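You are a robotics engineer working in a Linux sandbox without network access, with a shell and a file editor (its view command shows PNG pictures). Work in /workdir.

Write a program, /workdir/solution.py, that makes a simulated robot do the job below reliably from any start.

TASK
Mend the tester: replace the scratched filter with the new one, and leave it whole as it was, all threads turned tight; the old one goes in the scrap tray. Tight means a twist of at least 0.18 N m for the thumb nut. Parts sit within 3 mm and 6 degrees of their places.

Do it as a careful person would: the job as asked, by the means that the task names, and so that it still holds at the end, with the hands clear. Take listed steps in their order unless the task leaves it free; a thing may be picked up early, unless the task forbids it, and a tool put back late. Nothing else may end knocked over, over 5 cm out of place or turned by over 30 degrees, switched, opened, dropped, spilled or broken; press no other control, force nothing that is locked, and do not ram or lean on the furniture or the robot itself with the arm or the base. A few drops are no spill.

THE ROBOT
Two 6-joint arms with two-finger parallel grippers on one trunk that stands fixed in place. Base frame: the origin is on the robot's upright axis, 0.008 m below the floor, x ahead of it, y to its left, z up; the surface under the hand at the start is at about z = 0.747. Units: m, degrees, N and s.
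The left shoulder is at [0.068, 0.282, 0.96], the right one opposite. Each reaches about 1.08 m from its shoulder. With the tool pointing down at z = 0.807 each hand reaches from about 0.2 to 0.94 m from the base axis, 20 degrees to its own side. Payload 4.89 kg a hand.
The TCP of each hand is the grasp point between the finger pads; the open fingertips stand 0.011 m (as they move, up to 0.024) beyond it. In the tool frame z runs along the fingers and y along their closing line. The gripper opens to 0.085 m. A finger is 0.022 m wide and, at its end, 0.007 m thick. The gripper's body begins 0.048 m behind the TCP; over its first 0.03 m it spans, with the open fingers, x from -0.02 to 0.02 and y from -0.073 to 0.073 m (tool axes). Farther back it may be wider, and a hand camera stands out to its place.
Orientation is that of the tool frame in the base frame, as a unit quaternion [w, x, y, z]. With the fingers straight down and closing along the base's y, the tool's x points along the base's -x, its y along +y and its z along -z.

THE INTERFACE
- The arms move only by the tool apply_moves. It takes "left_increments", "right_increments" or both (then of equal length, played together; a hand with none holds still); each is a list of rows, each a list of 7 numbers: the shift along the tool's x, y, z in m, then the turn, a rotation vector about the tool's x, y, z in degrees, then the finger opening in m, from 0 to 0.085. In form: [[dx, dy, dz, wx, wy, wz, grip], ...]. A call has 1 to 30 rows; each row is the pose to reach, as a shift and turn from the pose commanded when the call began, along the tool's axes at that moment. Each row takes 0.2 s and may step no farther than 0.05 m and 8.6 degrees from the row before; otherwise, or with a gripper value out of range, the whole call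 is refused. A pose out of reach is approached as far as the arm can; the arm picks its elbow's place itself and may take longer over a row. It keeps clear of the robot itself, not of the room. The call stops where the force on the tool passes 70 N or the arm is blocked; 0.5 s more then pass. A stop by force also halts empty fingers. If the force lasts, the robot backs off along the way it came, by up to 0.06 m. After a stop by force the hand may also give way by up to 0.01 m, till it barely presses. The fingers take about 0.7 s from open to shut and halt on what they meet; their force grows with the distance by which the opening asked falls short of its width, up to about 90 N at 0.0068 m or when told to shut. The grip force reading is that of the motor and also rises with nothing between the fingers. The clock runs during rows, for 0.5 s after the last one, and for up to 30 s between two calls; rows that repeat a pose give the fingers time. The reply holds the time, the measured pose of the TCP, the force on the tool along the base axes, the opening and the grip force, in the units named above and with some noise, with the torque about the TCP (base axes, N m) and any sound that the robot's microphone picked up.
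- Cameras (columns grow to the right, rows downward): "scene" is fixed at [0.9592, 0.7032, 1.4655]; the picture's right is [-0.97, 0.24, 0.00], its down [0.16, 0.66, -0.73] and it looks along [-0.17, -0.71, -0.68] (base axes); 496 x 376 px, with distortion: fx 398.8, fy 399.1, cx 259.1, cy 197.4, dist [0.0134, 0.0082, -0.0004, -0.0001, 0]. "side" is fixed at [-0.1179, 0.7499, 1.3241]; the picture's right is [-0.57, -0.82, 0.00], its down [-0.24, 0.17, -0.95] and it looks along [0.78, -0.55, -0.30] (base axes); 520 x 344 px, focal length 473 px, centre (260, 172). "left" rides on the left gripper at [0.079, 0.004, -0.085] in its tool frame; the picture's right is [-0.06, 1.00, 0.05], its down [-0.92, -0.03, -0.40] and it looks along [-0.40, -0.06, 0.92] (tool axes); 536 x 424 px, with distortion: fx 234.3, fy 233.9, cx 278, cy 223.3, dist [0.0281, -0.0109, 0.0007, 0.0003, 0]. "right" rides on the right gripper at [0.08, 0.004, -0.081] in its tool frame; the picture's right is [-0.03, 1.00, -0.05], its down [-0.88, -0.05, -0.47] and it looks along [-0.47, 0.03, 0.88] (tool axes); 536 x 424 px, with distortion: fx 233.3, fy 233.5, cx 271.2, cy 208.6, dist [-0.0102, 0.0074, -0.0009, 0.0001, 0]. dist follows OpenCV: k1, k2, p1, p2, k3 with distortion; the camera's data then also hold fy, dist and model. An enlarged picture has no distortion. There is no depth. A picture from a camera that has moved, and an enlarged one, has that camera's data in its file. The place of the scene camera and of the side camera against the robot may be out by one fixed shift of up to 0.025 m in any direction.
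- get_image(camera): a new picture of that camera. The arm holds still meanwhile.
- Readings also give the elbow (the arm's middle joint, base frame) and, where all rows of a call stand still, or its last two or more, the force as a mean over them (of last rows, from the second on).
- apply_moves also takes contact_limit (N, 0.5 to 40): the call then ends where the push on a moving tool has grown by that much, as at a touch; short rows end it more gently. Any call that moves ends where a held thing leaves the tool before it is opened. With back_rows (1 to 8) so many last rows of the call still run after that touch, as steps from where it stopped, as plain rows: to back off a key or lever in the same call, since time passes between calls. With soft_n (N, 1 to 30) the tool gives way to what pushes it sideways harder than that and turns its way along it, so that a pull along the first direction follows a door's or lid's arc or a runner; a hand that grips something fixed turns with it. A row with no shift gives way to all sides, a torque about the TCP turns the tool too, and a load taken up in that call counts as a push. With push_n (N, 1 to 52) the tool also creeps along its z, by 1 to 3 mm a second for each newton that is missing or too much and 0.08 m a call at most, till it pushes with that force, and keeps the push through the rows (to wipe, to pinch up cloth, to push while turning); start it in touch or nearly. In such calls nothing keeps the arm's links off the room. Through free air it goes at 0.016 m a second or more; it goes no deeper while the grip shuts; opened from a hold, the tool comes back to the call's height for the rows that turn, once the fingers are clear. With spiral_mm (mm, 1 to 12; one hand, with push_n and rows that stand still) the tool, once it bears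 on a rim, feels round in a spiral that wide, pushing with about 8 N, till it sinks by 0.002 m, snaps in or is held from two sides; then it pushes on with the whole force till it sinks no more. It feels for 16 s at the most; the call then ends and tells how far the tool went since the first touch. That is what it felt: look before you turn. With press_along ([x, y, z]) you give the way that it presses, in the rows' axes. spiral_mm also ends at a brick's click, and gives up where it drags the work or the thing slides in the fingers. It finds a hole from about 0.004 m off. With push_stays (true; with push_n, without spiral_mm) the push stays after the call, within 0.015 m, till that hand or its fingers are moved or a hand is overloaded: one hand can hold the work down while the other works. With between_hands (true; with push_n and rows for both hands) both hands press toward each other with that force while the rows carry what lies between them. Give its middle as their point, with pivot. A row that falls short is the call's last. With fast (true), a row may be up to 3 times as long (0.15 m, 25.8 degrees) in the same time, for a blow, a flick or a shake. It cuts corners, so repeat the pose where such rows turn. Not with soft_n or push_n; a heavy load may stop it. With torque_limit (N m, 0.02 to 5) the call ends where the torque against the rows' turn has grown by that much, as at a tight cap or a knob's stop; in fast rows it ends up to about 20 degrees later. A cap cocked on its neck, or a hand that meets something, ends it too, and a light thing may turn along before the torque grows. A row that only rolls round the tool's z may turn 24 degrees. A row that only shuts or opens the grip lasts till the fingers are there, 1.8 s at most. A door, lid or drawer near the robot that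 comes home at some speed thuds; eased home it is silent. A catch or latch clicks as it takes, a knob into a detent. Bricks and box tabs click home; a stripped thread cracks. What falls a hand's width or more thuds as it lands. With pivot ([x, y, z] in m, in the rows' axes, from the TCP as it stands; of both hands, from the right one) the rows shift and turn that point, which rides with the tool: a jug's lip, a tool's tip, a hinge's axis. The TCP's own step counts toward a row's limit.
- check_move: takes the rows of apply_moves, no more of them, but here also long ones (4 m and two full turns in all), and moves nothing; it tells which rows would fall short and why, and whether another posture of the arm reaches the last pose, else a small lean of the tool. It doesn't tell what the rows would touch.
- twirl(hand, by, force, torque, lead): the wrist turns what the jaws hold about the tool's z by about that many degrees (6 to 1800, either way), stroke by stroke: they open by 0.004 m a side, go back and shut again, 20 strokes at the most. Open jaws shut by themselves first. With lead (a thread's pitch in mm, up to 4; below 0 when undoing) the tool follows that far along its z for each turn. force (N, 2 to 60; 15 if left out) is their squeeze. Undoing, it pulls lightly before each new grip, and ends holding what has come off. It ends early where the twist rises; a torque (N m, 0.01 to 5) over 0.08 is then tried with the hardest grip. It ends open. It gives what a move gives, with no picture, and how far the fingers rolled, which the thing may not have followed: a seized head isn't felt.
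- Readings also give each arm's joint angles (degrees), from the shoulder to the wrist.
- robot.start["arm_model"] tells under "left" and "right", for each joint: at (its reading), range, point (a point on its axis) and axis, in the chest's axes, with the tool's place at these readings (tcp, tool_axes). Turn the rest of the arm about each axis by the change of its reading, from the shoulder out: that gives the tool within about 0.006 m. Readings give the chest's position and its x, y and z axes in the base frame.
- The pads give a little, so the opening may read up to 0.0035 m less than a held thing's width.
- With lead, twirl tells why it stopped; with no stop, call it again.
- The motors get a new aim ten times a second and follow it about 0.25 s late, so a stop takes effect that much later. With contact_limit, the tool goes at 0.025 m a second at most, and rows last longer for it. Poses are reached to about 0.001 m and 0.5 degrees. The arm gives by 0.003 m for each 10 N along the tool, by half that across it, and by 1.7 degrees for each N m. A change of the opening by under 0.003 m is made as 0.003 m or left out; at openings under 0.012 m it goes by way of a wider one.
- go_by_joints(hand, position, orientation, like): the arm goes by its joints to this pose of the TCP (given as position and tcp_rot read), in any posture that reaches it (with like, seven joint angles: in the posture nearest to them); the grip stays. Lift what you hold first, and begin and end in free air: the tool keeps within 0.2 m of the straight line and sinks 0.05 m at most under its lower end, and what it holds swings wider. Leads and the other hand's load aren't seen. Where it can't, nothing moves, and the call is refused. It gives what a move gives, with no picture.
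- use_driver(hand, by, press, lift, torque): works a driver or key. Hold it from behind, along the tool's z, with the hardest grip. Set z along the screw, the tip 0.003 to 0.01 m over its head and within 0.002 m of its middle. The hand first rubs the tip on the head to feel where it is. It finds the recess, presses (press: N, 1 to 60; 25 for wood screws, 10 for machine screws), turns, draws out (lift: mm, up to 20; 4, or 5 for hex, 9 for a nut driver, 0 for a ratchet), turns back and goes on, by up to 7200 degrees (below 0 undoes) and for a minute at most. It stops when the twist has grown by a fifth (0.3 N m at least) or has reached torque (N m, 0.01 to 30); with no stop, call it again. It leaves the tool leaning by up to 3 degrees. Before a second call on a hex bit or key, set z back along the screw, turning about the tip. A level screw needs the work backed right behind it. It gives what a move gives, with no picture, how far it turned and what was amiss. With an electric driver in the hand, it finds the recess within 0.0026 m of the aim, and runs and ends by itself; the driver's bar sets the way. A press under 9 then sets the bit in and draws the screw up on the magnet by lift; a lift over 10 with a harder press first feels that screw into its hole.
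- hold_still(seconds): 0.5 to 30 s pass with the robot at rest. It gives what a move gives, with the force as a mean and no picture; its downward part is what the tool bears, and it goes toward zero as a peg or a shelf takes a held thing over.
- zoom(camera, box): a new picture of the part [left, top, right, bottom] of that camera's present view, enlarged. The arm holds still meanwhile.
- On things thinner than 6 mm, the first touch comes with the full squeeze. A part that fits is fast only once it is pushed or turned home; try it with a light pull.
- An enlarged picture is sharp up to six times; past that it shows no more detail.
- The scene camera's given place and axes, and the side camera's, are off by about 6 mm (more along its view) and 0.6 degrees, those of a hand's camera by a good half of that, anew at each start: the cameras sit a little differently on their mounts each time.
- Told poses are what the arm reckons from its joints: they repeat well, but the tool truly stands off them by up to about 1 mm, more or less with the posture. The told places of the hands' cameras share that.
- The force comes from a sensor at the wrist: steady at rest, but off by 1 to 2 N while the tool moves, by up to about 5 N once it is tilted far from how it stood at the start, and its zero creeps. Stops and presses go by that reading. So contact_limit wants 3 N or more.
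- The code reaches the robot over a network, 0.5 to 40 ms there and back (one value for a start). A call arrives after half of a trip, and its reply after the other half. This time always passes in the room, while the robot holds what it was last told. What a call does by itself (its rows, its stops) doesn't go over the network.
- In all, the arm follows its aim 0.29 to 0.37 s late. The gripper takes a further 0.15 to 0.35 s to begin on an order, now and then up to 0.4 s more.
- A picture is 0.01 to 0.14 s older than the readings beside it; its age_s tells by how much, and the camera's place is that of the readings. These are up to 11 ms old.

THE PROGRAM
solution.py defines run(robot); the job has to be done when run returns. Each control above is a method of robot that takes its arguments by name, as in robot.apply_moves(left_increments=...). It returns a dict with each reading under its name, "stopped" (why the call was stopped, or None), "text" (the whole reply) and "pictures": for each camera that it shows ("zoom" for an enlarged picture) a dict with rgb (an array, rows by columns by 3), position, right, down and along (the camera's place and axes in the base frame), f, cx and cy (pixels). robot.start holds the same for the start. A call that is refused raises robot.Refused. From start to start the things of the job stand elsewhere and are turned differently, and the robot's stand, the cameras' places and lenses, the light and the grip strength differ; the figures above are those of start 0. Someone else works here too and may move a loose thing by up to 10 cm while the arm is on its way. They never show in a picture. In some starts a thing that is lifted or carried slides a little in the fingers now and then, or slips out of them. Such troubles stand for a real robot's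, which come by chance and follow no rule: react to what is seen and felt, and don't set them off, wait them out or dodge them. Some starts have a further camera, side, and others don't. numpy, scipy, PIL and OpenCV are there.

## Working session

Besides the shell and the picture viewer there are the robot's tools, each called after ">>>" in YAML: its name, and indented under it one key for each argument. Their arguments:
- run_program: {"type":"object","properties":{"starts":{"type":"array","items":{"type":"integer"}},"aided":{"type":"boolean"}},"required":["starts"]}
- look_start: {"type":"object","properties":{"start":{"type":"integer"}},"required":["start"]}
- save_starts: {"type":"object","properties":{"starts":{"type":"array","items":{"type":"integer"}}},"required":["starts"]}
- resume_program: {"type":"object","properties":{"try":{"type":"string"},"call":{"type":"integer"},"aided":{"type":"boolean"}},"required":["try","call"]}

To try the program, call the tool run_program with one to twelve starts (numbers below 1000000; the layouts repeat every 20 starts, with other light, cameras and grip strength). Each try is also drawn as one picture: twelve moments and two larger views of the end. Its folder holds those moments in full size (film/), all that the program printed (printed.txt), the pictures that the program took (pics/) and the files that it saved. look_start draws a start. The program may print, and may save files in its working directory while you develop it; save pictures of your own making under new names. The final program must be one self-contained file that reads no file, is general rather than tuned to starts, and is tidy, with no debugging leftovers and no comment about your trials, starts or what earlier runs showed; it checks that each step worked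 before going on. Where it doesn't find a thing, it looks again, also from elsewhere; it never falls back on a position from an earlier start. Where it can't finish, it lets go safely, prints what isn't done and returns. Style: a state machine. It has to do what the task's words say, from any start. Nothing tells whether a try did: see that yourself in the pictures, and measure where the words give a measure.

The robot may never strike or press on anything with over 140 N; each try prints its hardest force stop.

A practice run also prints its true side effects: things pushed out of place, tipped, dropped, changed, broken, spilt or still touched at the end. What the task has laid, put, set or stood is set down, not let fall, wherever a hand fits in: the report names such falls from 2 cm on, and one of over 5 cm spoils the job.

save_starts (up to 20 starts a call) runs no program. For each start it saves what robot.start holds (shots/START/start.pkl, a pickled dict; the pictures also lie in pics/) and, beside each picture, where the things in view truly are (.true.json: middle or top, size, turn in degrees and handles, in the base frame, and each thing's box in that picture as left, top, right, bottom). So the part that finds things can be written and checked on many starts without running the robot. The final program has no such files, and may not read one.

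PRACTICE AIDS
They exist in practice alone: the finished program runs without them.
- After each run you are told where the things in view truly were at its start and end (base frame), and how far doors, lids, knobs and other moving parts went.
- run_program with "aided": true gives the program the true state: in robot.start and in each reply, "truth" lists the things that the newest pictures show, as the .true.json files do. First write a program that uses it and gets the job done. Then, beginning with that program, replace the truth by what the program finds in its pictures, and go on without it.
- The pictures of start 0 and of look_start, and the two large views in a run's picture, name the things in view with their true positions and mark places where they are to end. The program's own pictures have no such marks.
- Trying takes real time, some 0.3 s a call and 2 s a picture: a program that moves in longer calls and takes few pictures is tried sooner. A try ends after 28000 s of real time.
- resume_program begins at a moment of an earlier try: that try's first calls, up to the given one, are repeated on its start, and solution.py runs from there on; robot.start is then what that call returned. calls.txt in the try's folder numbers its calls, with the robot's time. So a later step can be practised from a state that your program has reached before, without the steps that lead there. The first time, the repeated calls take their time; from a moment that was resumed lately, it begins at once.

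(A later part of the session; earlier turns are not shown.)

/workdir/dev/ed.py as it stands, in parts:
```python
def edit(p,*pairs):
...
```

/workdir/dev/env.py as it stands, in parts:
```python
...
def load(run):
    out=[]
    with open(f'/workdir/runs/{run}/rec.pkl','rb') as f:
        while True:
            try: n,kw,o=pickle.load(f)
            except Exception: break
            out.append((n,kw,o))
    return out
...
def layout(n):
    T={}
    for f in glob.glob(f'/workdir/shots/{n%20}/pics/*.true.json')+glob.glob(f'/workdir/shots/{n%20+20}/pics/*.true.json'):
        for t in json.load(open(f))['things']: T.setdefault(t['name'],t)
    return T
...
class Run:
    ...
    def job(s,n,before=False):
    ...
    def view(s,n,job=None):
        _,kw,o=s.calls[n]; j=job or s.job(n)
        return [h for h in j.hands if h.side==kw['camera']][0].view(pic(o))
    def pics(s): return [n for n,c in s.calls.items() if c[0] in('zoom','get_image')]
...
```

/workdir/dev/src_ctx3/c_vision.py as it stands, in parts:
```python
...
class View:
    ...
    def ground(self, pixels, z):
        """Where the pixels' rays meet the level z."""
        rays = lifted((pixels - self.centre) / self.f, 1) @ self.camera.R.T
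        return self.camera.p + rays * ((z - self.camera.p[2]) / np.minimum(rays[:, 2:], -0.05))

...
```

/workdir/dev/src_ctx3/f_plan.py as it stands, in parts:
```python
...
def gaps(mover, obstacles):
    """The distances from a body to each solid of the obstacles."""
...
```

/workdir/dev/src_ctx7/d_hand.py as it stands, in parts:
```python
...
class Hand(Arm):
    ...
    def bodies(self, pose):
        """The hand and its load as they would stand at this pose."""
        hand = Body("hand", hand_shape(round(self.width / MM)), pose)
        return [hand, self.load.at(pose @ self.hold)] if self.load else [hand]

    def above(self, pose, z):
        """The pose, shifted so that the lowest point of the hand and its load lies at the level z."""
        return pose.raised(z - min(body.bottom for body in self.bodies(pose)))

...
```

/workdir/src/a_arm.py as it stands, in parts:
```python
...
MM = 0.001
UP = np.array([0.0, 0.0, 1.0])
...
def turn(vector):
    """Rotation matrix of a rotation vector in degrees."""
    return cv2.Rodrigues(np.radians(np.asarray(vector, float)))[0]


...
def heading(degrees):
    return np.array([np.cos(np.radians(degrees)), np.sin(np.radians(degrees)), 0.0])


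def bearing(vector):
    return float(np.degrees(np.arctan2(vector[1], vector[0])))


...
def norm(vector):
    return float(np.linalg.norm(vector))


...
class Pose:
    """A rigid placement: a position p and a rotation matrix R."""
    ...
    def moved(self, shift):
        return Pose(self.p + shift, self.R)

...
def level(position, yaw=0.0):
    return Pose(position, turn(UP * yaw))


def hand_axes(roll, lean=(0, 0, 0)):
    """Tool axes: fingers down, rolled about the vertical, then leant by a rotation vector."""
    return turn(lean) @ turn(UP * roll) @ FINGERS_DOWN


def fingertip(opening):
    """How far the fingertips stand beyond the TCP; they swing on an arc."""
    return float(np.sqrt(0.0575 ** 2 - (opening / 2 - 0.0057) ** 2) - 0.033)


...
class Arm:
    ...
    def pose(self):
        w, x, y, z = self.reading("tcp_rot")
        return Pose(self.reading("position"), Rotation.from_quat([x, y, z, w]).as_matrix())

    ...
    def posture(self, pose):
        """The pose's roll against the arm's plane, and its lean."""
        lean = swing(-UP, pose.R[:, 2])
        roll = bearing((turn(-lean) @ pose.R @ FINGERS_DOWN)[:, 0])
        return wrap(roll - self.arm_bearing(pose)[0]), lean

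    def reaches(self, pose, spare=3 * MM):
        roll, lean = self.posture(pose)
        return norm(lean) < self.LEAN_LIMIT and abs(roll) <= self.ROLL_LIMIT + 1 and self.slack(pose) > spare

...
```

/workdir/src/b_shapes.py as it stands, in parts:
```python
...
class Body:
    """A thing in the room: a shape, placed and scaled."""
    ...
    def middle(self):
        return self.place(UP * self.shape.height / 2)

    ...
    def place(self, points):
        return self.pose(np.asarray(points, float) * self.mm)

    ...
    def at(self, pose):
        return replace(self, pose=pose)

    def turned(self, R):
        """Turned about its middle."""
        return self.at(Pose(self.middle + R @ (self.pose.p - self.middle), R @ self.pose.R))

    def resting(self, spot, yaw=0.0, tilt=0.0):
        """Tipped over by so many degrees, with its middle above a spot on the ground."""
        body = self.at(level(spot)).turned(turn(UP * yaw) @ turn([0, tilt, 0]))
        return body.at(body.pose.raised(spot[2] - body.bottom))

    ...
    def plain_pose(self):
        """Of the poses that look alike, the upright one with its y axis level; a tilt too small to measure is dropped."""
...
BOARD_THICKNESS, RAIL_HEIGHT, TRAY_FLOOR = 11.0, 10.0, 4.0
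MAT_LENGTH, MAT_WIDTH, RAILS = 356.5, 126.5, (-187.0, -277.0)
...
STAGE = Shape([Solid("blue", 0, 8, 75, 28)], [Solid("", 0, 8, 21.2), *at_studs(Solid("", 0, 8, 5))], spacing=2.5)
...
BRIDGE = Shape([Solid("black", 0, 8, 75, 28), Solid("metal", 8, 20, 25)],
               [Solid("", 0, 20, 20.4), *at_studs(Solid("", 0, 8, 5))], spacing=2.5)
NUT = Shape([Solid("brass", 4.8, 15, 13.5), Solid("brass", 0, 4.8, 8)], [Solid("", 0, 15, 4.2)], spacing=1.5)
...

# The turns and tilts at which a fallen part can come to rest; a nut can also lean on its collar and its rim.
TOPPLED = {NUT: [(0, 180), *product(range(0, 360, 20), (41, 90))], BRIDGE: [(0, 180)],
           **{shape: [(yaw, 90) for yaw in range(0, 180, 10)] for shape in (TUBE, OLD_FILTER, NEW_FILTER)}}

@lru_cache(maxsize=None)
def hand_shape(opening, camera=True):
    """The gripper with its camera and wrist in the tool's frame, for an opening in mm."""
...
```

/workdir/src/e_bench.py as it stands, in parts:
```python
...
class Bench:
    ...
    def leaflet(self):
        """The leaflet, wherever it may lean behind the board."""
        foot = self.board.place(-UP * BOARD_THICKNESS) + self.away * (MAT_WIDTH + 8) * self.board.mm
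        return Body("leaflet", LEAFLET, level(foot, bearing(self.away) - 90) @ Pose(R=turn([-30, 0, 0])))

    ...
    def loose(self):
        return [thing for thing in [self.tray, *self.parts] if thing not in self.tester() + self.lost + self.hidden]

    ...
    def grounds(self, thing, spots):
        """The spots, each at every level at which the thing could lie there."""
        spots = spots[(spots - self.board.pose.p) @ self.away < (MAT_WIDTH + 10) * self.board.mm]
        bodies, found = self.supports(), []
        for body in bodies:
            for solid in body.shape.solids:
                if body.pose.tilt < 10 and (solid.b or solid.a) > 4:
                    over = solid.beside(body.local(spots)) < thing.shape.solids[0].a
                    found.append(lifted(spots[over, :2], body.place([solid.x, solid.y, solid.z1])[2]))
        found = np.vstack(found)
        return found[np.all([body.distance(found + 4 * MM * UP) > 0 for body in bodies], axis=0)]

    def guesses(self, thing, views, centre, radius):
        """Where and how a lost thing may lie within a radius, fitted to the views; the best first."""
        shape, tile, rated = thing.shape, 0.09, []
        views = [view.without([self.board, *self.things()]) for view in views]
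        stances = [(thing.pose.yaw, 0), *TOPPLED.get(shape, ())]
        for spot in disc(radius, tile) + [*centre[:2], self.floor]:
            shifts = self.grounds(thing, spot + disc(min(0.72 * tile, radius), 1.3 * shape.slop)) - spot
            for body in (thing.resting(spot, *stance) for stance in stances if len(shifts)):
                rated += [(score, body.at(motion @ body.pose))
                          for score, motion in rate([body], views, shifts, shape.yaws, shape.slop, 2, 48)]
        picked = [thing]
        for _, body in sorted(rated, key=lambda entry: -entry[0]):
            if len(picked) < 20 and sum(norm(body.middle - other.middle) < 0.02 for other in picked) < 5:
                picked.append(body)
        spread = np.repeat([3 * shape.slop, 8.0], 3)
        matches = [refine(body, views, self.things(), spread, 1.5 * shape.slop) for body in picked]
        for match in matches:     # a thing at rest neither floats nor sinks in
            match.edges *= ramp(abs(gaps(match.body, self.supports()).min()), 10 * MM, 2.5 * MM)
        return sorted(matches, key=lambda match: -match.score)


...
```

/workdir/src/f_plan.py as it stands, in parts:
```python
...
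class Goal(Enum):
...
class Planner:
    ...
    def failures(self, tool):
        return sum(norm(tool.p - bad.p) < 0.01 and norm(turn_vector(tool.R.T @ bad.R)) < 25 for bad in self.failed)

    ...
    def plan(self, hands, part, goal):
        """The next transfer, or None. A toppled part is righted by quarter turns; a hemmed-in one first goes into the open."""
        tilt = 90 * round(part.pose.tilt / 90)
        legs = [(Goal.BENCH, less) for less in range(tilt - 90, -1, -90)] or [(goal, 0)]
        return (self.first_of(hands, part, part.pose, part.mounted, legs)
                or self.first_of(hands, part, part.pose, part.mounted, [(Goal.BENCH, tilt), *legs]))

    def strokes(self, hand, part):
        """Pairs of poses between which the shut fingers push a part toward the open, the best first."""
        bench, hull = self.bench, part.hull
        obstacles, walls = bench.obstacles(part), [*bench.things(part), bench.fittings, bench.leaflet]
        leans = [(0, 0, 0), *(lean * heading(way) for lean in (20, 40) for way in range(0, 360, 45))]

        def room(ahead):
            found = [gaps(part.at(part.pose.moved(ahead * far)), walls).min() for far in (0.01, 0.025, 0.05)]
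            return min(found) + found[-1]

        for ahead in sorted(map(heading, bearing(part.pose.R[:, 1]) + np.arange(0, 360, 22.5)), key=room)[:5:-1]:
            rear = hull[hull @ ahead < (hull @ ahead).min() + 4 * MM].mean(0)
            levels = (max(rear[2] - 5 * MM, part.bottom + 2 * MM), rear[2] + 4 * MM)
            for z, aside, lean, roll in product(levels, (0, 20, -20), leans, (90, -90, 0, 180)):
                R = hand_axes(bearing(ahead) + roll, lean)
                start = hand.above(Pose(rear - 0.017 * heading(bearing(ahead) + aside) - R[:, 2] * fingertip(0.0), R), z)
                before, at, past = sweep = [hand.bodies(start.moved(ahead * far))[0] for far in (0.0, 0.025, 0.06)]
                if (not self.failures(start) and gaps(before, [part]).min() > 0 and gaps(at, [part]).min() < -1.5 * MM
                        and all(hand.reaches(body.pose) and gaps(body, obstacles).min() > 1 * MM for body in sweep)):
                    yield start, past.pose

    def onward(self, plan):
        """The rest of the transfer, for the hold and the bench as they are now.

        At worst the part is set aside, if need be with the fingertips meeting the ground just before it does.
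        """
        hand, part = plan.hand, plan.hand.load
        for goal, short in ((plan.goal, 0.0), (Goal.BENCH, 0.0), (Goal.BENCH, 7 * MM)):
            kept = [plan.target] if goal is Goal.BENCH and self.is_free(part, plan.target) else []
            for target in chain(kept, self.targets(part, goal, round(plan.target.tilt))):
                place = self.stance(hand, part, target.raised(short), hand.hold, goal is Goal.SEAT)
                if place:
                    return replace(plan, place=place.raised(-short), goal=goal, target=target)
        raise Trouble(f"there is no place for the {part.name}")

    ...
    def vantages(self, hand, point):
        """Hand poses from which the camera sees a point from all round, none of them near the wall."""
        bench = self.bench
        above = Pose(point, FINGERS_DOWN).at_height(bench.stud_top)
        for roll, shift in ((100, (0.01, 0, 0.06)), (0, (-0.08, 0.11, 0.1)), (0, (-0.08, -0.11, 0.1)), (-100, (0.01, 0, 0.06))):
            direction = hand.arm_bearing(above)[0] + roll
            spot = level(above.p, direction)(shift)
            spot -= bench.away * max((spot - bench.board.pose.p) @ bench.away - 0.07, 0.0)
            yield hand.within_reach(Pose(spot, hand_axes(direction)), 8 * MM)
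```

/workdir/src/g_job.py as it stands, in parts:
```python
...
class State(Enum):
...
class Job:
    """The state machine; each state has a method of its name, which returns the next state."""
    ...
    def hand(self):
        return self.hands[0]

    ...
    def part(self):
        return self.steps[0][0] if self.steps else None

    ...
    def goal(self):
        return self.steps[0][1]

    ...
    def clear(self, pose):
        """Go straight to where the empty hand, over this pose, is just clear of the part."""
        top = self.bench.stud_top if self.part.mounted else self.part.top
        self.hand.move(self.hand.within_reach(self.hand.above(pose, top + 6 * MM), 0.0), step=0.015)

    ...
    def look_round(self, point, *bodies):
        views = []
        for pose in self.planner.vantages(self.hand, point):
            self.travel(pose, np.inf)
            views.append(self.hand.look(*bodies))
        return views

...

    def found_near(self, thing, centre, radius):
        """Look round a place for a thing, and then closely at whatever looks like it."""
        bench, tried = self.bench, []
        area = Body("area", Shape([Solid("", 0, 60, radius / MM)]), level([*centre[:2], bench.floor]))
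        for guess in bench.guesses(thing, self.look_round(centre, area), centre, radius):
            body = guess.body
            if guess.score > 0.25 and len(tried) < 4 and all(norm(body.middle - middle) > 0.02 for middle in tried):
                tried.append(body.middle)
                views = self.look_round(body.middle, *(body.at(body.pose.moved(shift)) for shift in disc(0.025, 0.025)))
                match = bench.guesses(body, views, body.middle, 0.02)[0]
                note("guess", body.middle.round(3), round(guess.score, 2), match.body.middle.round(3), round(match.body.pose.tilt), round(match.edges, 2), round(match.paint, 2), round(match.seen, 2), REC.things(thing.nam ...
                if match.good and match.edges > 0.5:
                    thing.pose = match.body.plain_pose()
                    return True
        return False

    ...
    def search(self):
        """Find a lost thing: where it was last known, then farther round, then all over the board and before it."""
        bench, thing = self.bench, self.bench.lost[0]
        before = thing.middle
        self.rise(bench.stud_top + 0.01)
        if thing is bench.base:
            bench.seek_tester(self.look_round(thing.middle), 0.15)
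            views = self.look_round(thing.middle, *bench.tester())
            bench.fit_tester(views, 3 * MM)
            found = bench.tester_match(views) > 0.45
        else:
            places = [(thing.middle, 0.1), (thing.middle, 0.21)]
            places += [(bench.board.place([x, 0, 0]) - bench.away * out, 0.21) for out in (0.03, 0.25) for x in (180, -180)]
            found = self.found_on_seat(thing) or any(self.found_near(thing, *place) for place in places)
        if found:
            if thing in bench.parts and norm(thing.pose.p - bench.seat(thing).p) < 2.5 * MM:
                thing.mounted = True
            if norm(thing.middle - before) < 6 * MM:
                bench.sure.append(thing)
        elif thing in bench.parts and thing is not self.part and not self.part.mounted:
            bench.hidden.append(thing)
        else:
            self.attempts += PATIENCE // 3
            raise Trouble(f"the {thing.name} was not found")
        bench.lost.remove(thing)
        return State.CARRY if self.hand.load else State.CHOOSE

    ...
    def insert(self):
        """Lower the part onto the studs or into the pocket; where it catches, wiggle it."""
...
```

View /workdir/dev/a.png

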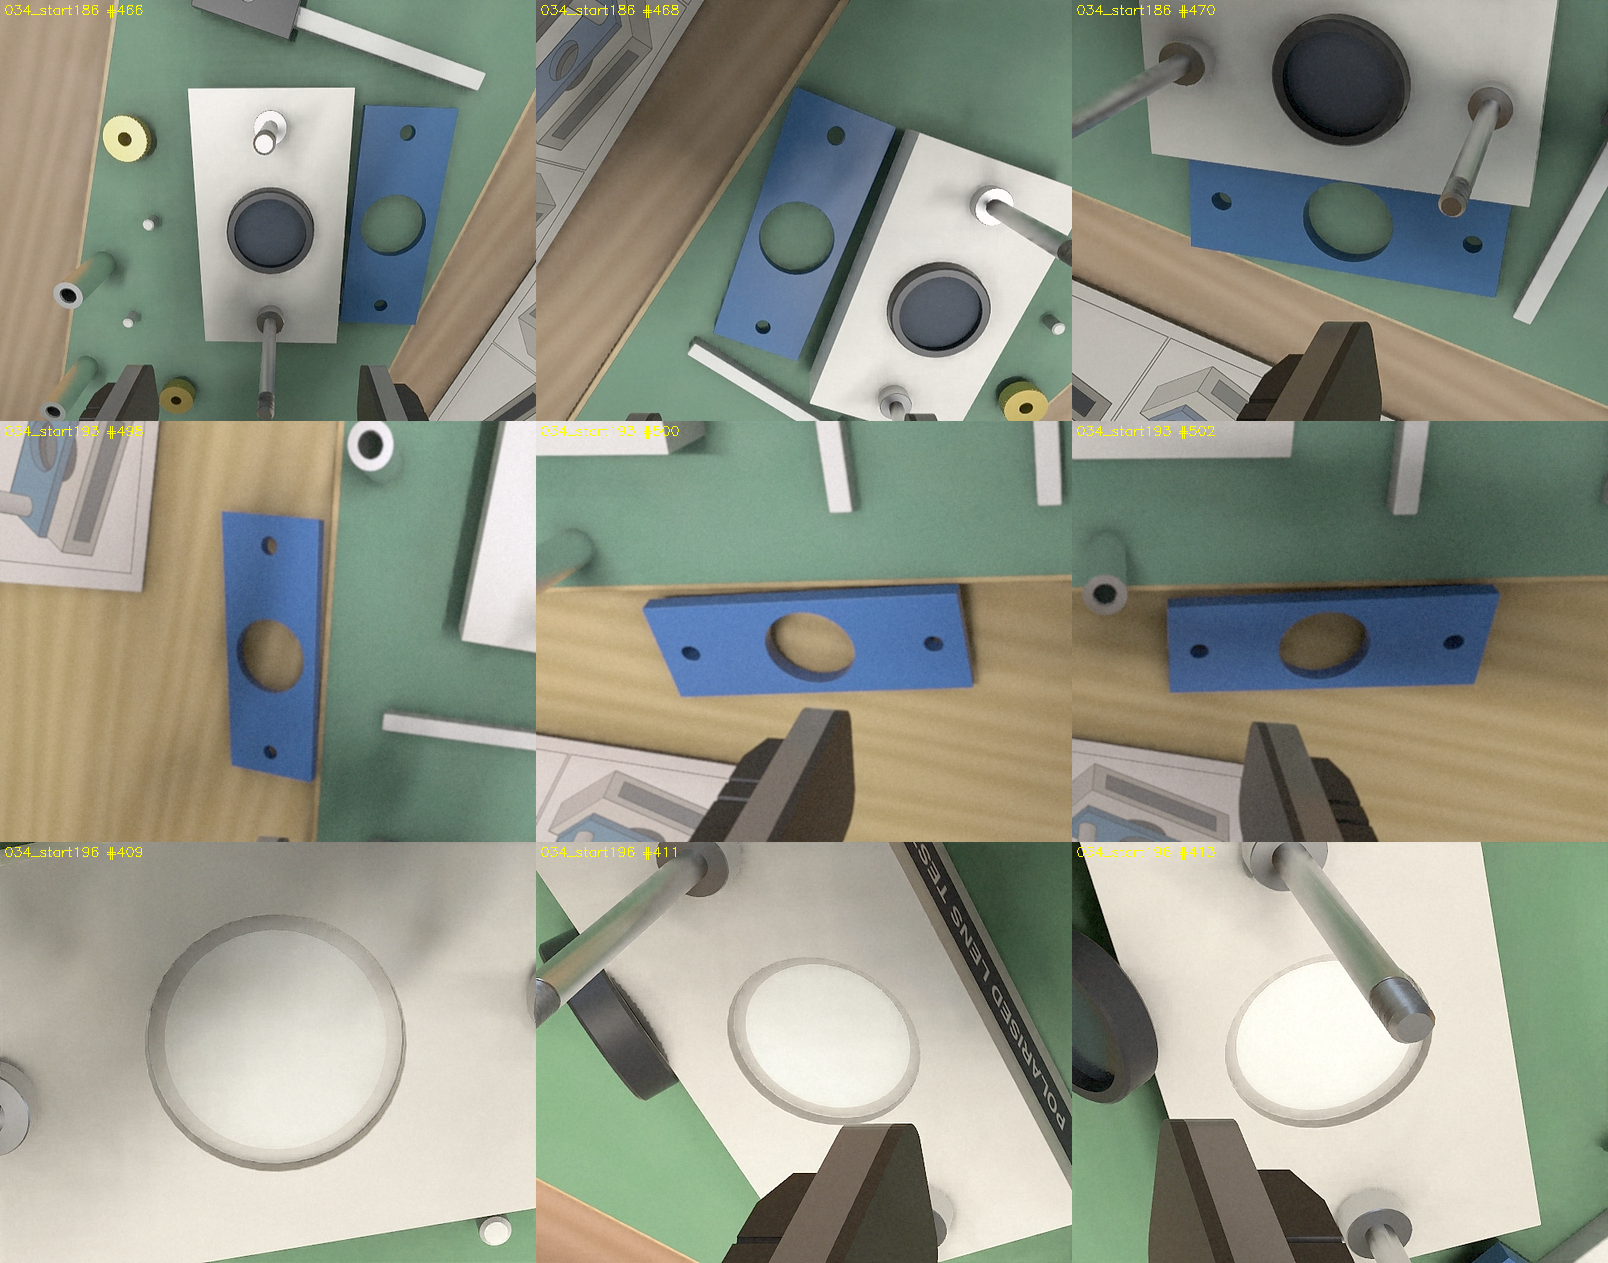

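```bash
cd /workdir && cat > dev/t_leaf2.py <<'EOF'
exec(open('/workdir/dev/env.py').read())
import re
for n in range(20):
    T=layout(n)
    if 'leaflet' not in T or 'work board' not in T:
        for f in sorted(glob.glob('/workdir/runs/0[23]*_start*/rec.pkl')):
            if int(re.search(r'start(\d+)',f).group(1))%20==n:
                for c,kw,o in load(f.split('/')[3]):
                    for t in o.get('truth') or []: T.setdefault(t['name'],t)
                if 'leaflet' in T and 'work board' in T: break
    if 'leaflet' not in T or 'work board' not in T: print(n,'none'); continue
    L,B=T['leaflet'],T['work board']
    away=heading(B['yaw']+90); away*=np.sign(away@B['centre']); along=heading(B['yaw'])
    d=np.array(L['centre'])-B['centre']
    print(n,'behind edge',round(d@away-B['size'][1]/2,3),'along',round(d@along,3),'size',L['size'],'dyaw',L['yaw']-B['yaw'],L.get('tilt'),B['size'])
EOF
python dev/t_leaf2.py
```

```text
0 behind edge 0.138 along -0.121 size [0.42, 0.193, 0.265] dyaw 2.0 0 [0.676, 0.244, 0.023]
1 behind edge 0.154 along 0.055 size [0.42, 0.193, 0.265] dyaw -4.0 0 [0.667, 0.241, 0.023]
2 behind edge 0.151 along 0.006 size [0.42, 0.193, 0.265] dyaw 4.0 0 [0.705, 0.254, 0.024]
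3 behind edge 0.129 along -0.081 size [0.42, 0.193, 0.265] dyaw 1.0 0 [0.673, 0.243, 0.023]
4 behind edge 0.15 along 0.014 size [0.42, 0.193, 0.265] dyaw -7.0 0 [0.694, 0.251, 0.024]
5 behind edge 0.137 along 0.072 size [0.42, 0.193, 0.265] dyaw -4.0 0 [0.71, 0.256, 0.025]
6 behind edge 0.151 along -0.019 size [0.42, 0.193, 0.265] dyaw -3.0 0 [0.702, 0.254, 0.024]
7 behind edge 0.17 along -0.041 size [0.42, 0.193, 0.265] dyaw -8.0 0 [0.691, 0.25, 0.024]
8 behind edge 0.128 along 0.005 size [0.42, 0.193, 0.265] dyaw -1.0 0 [0.684, 0.247, 0.024]
9 behind edge 0.121 along -0.038 size [0.42, 0.193, 0.265] dyaw -2.0 0 [0.674, 0.243, 0.023]
10 behind edge 0.137 along 0.016 size [0.42, 0.193, 0.265] dyaw 2.0 0 [0.698, 0.252, 0.024]
11 behind edge 0.147 along 0.008 size [0.42, 0.193, 0.265] dyaw -1.0 0 [0.67, 0.242, 0.023]
12 behind edge 0.13 along 0.001 size [0.42, 0.193, 0.265] dyaw 0.0 0 [0.706, 0.255, 0.025]
13 behind edge 0.159 along 0.102 size [0.42, 0.193, 0.265] dyaw -11.0 0 [0.682, 0.246, 0.024]
14 behind edge 0.135 along -0.024 size [0.42, 0.193, 0.265] dyaw -2.0 0 [0.706, 0.255, 0.025]
15 behind edge 0.169 along -0.09 size [0.42, 0.193, 0.265] dyaw 0.0 0 [0.696, 0.251, 0.024]
16 behind edge 0.141 along -0.014 size [0.42, 0.193, 0.265] dyaw 5.0 0 [0.712, 0.257, 0.025]
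17 behind edge 0.128 along 0.006 size [0.42, 0.193, 0.265] dyaw 1.0 0 [0.673, 0.243, 0.023]
18 behind edge 0.116 along -0.09 size [0.42, 0.193, 0.265] dyaw -1.0 0 [0.684, 0.247, 0.024]
19 behind edge 0.157 along 0.05 size [0.42, 0.193, 0.265] dyaw -1.0 0 [0.718, 0.259, 0.025]
```

```bash
cd /workdir && cp -r src dev/src_ctx9 && python - <<'EOF'
import sys; sys.path.insert(0,'/workdir/dev')
from ed import edit
edit('src/b_shapes.py',
('''    def resting(self, spot, yaw=0.0, tilt=0.0):
        """Tipped over by so many degrees, with its middle above a spot on the ground."""
        body = self.at(level(spot)).turned(turn(UP * yaw) @ turn([0, tilt, 0]))''',
'''    def resting(self, spot, yaw=0.0, tilt=0.0, heel=0.0):
        """Tilted lengthwise or heeled sideways by so many degrees, with its middle above a spot on the ground."""
        body = self.at(level(spot)).turned(turn(UP * yaw) @ turn([heel, tilt, 0]))'''),
(("# The turns and tilts at which a fallen part","@lru_cache(maxsize=None)\ndef hand_shape"),
'''
def toppled(shape):
    """The stances in which a fallen part comes to rest on level ground; a nut can also lie on its collar and its rim."""
    if shape is NUT:
        return [(0, 180), *product(range(0, 360, 20), (41, 90))]
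    return [(yaw, 90) for yaw in range(0, 180, 10)] if shape.round else [(0, 180)] * (shape is BRIDGE)


def propped(shape):
    """The stances in which a fallen part may lean on something."""
    if shape.round:
        return list(product(range(0, 360, 15), (25, 45, 65)))
    return [(0, -15), (0, 15), *((0, 0, side * heel) for side in (-1, 1) for heel in (40, 65, 90, 115))]


'''))
edit('src/e_bench.py',
("(MAT_WIDTH + 10) * self.board.mm]","(MAT_WIDTH + 60) * self.board.mm]"),
("    def guesses(self, thing, views, centre, radius):","    def guesses(self, thing, views, centre, radius, stances):"),
("        stances = [(thing.pose.yaw, 0), *TOPPLED.get(shape, ())]\n",""),
("for stance in stances if len(shifts))","for stance in [(thing.pose.yaw, 0), *stances(shape)] if len(shifts))"))
edit('src/g_job.py',
("    def found_near(self, thing, centre, radius):","    def found_near(self, thing, centre, radius, stances=toppled):"),
("self.look_round(centre, area), centre, radius):","self.look_round(centre, area), centre, radius, stances):"),
("body.middle, 0.02)[0]","body.middle, 0.02, stances)[0]"),
("places = [(thing.middle, 0.1), (thing.middle, 0.21)]","places = [(thing.middle, 0.1), (thing.middle, 0.21), (bench.base.middle, 0.12, propped)]"))
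EOF
sed -n '/STATE SEARCH new filter @407/,/#460/p' runs/034_start196/log.txt | grep -v " t=" | cut -c1-150
cat > dev/t_prop.py <<'EOF'
exec(open('/workdir/dev/env.py').read())
r=Run('034_start196'); j=r.job(407); b=j.bench
ps=[p for p in r.pics() if p>407]
for sel,centre,rad in ((ps[4:8],b.base.middle,0.12),):
    views=[r.view(n) for n in sel]; t=time.time()
    G=b.guesses(b.new,views,centre,rad,propped)
    print(sel,round(time.time()-t))
    for m in G[:5]: print(m.body.middle.round(3),round(m.body.pose.tilt),round(m.score,2),round(m.edges,2),round(m.paint,2),round(m.seen,2))
for k in range(8,20,4):
    sel=ps[k:k+4]; views=[r.view(n) for n in sel]; body=G[0].body
    H=b.guesses(body,views,body.middle,0.02,propped); m=H[0]
    print(sel,m.body.middle.round(3),round(m.body.pose.tilt),round(m.score,2),round(m.edges,2),round(m.paint,2),round(m.seen,2))
b.new.pose=G[0].body.plain_pose(); b.lost.clear(); t=time.time()
p=j.planner.plan(j.hands,b.new,Goal.SEAT); print(p and (p.goal,p.hand.posture(p.pick),p.hand.posture(p.place)),time.time()-t)
EOF
python dev/t_prop.py
```

```text
STATE SEARCH new filter @407
   #409 zoom right [219, 121, 327, 206]
   #411 zoom right [137, 180, 244, 265]
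   #413 zoom right [309, 181, 416, 265]
   #415 zoom right [220, 121, 329, 207]
seat 0.31 0.11 1.0
   #417 zoom right [114, 17, 435, 271]
   #419 zoom right [74, 123, 299, 301]
   #421 zoom right [253, 122, 483, 304]
   #423 zoom right [115, 18, 435, 271]
   #425 zoom right [204, 102, 343, 212]
   #427 zoom right [135, 168, 254, 262]
   #429 zoom right [297, 166, 419, 263]
   #431 zoom right [198, 95, 351, 216]
guess [ 0.757 -0.089  0.77 ] 0.25 [ 0.758 -0.09   0.77 ] 102 0.29 0.98 1.0 [([0.755, -0.088, 0.771], -31.0, 56)]
   #434 get_image right
   #436 zoom right [0, 2, 440, 350]
   #438 get_image right
   #440 get_image right
   #442 zoom right [203, 104, 341, 213]
   #444 zoom right [134, 167, 255, 262]
   #446 zoom right [297, 166, 420, 263]
   #448 zoom right [202, 99, 347, 214]
guess [ 0.76  -0.093  0.772] 0.26 [ 0.758 -0.09   0.772] 102 0.31 0.98 1.0 [([0.755, -0.088, 0.771], -31.0, 56)]
   #450 get_image right
   #452 zoom right [0, 1, 441, 350]
   #454 get_image right
   #456 get_image right
   #459 get_image right
[417, 419, 421, 423] 34
[ 0.756 -0.088  0.771] 56 0.58 0.59 0.98 1.0
[ 0.756 -0.088  0.771] 56 0.58 0.59 0.98 1.0
[ 0.756 -0.088  0.771] 56 0.58 0.58 0.98 1.0
[ 0.756 -0.088  0.771] 56 0.57 0.58 0.98 1.0
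[ 0.756 -0.088  0.771] 56 0.57 0.57 0.98 1.0
[425, 427, 429, 431] [ 0.756 -0.088  0.77 ] 55 0.72 0.73 0.99 1.0
[434, 436, 438, 440] [ 0.756 -0.087  0.771] 58 0.44 0.45 0.99 1.0
[442, 444, 446, 448] [ 0.756 -0.088  0.771] 55 0.76 0.76 0.99 1.0
(<Goal.BENCH: 'taken off and set aside'>, (np.float64(122.91855832657029), array([21.1289, 17.8162, -0.    ])), (np.float64(105.06656351463187), array([-24.6336, -13.3112,   0.    ]))) 0.07317757606506348
```

```bash
cd /workdir && python - <<'EOF'
import sys; sys.path.insert(0,'/workdir/dev')
from ed import edit
edit('src/f_plan.py',
("        bench, hull = self.bench, part.hull\n        obstacles, walls","        bench = self.bench\n        obstacles, walls"),
(("        for ahead in sorted(map(heading","    def onward("),'''        def tips(ahead):
            """Where the fingertips may start: in the stage's window, or behind a solid of the part."""
            if part.shape is STAGE and part.pose.tilt < 20:
                yield part.middle
            for hull in (part.place(solid.hull) for solid in part.shape.solids):
                rear = hull[hull @ ahead < (hull @ ahead).min() + 4 * MM].mean(0)
                yield from (rear - 0.017 * heading(bearing(ahead) + aside) for aside in (0, 20, -20))

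        for ahead in sorted(map(heading, bearing(part.pose.R[:, 1]) + np.arange(0, 360, 22.5)), key=room)[:5:-1]:
            for higher, tip, lean, roll in product((-5 * MM, 4 * MM), tips(ahead), leans, (90, -90, 0, 180)):
                R = hand_axes(bearing(ahead) + roll, lean)
                start = hand.above(Pose(tip - R[:, 2] * fingertip(0.0), R), max(tip[2] + higher, part.bottom + 2 * MM))
                before, at, past = sweep = [hand.bodies(start.moved(ahead * far))[0] for far in (0.0, 0.025, 0.06)]
                free = norm(tip - part.middle) < 1 * MM or gaps(before, [part]).min() > 0
                if (free and not self.failures(start) and gaps(at, [part]).min() < -1.5 * MM
                        and all(hand.reaches(body.pose) and gaps(body, obstacles).min() > 1 * MM for body in sweep)):
                    yield start, past.pose

'''))
edit('src/e_bench.py',
(('''        """The leaflet, wherever it may lean behind the board."""''','''        return Body("leaflet"'''),
'''        """The leaflet, wherever it may lean behind the board and behind the parts that have fallen off it there."""
        fallen = [part for part in self.loose() if part.bottom < self.floor - 5 * MM]
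        depths = [((part.hull - self.board.pose.p) @ self.away).max() + 0.025 for part in fallen]
        foot = self.board.place(-UP * BOARD_THICKNESS) + self.away * max([(MAT_WIDTH + 8) * self.board.mm, *depths])
'''))
EOF
cat > dev/t_stroke.py <<'EOF'
exec(open('/workdir/dev/env.py').read())
for name,n in [a.split(':') for a in sys.argv[1:]]:
    r=Run(name); j=r.job(int(n)); b=j.bench; t=time.time()
    p=j.planner.plan(j.hands,j.part,j.goal); print(name,j.part.name,j.part.middle,'plan',p and (p.goal.name,p.hand.side,p.hold.p,p.hand.posture(p.pick)),round(time.time()-t,1))
    j.hand.link.readings[j.hand.side+'_width']=0.0; t=time.time()
    for s,e in islice(j.planner.strokes(j.hand,j.part),2): print('  stroke',s.p,e.p-s.p,j.hand.posture(s),round(time.time()-t,1))
EOF
python dev/t_stroke.py 034_start186:474 034_start193:504
```

```text
034_start186 stage plate [ 0.7851 -0.0469  0.763 ] plan None 2.1
  stroke [ 0.7851 -0.0469  0.7854] [ 0.0066 -0.0596  0.    ] (np.float64(-101.49464015757933), array([0., 0., 0.])) 0.0
  stroke [ 0.7851 -0.0469  0.7854] [ 0.0066 -0.0596  0.    ] (np.float64(78.50535984242072), array([0., 0., 0.])) 0.0
034_start193 stage plate [0.7496 0.4225 0.7562] plan ('SEAT', 'left', array([-0.0002,  0.    ,  0.0231]), (np.float64(-82.02524462978087), array([ 1.7885, 12.2145, -0.    ]))) 0.0
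  stroke [0.7496 0.4225 0.7754] [-0.019   0.0569  0.    ] (np.float64(7.020227984822014), array([0., 0., 0.])) 0.0
  stroke [0.7496 0.4225 0.7754] [-0.019   0.0569  0.    ] (np.float64(97.02022798482199), array([0., 0., 0.])) 0.0
```

```bash
cd /workdir && cat > dev/exp10.py <<'EOF'
# end once the present step is done
_approach0=Job.approach; _n=[]
def _approach(self):
    _n.append(len(self.steps))
    return State.END if _n[-1]<_n[0] else _approach0(self)
Job.approach=_approach
EOF
python dev/build.py resume=034_start186:474 exp=dev/exp10.py
```

```text
resume (474, 'CHOOSE')
2081 lines
```

>>> resume_program:
  try: "034_start186"
  call: 474
  aided: true

```text
start 186: the program ran to its end; ended at 1465 s after 221 calls; force stops 0; side effects: none; picture: runs/035_start186/film.png
truly, at the start (base frame, m): tester base middle [0.705, -0.054, 0.822], turned -82.0 degrees; new filter middle [0.735, -0.257, 0.765], turned -41.0 degrees; stage plate middle [0.705, -0.054, 0.807], turned -82.0 degrees; eyepiece bridge middle [0.705, -0.054, 0.874], turned -82.0 degrees; spacer tube middle [0.697, 0.004, 0.838], turned -82.0 degrees; spacer tube middle [0.713, -0.112, 0.838], turned -82.0 degrees; thumb nut middle [0.697, 0.004, 0.88], turned -82.0 degrees; thumb nut middle [0.713, -0.112, 0.88], turned -82.0 degrees; scratched filter middle [0.705, -0.054, 0.796], turned -82.0 degrees; scrap top [0.662, -0.393, 0.763], turned 123.0 degrees; scrap tray middle [0.662, -0.393, 0.77], turned 123.0 degrees; teal cloth middle [0.577, -0.578, 0.772], its own corners [[0.582, -0.535, 0.754], [0.5, -0.525, 0.767], [0.565, -0.524, 0.802], [0.707, -0.615, 0.75]], 18% lying open
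truly, at the end (base frame, m): tester base middle [0.702, -0.053, 0.822], turned -82.0 degrees; new filter middle [0.702, -0.052, 0.796], turned 28.0 degrees; stage plate middle [0.702, -0.052, 0.807], turned -82.0 degrees; eyepiece bridge middle [0.684, 0.126, 0.779], turned -99.0 degrees; spacer tube middle [0.577, -0.198, 0.786], turned -100.0 degrees; spacer tube middle [0.591, -0.106, 0.786], turned -84.0 degrees; thumb nut middle [0.652, -0.209, 0.767], turned 99.0 degrees; thumb nut middle [0.61, -0.016, 0.767], turned -171.0 degrees; scratched filter middle [0.664, -0.392, 0.769], turned -161.0 degrees; scrap top [0.662, -0.393, 0.763], turned 123.0 degrees; work board middle [0.696, -0.12, 0.761], turned -99.0 degrees; leaflet middle [0.974, -0.145, 0.881], turned -102.0 degrees; scrap tray middle [0.662, -0.393, 0.77], turned 123.0 degrees
insert: the stage plate does not go into its place
```

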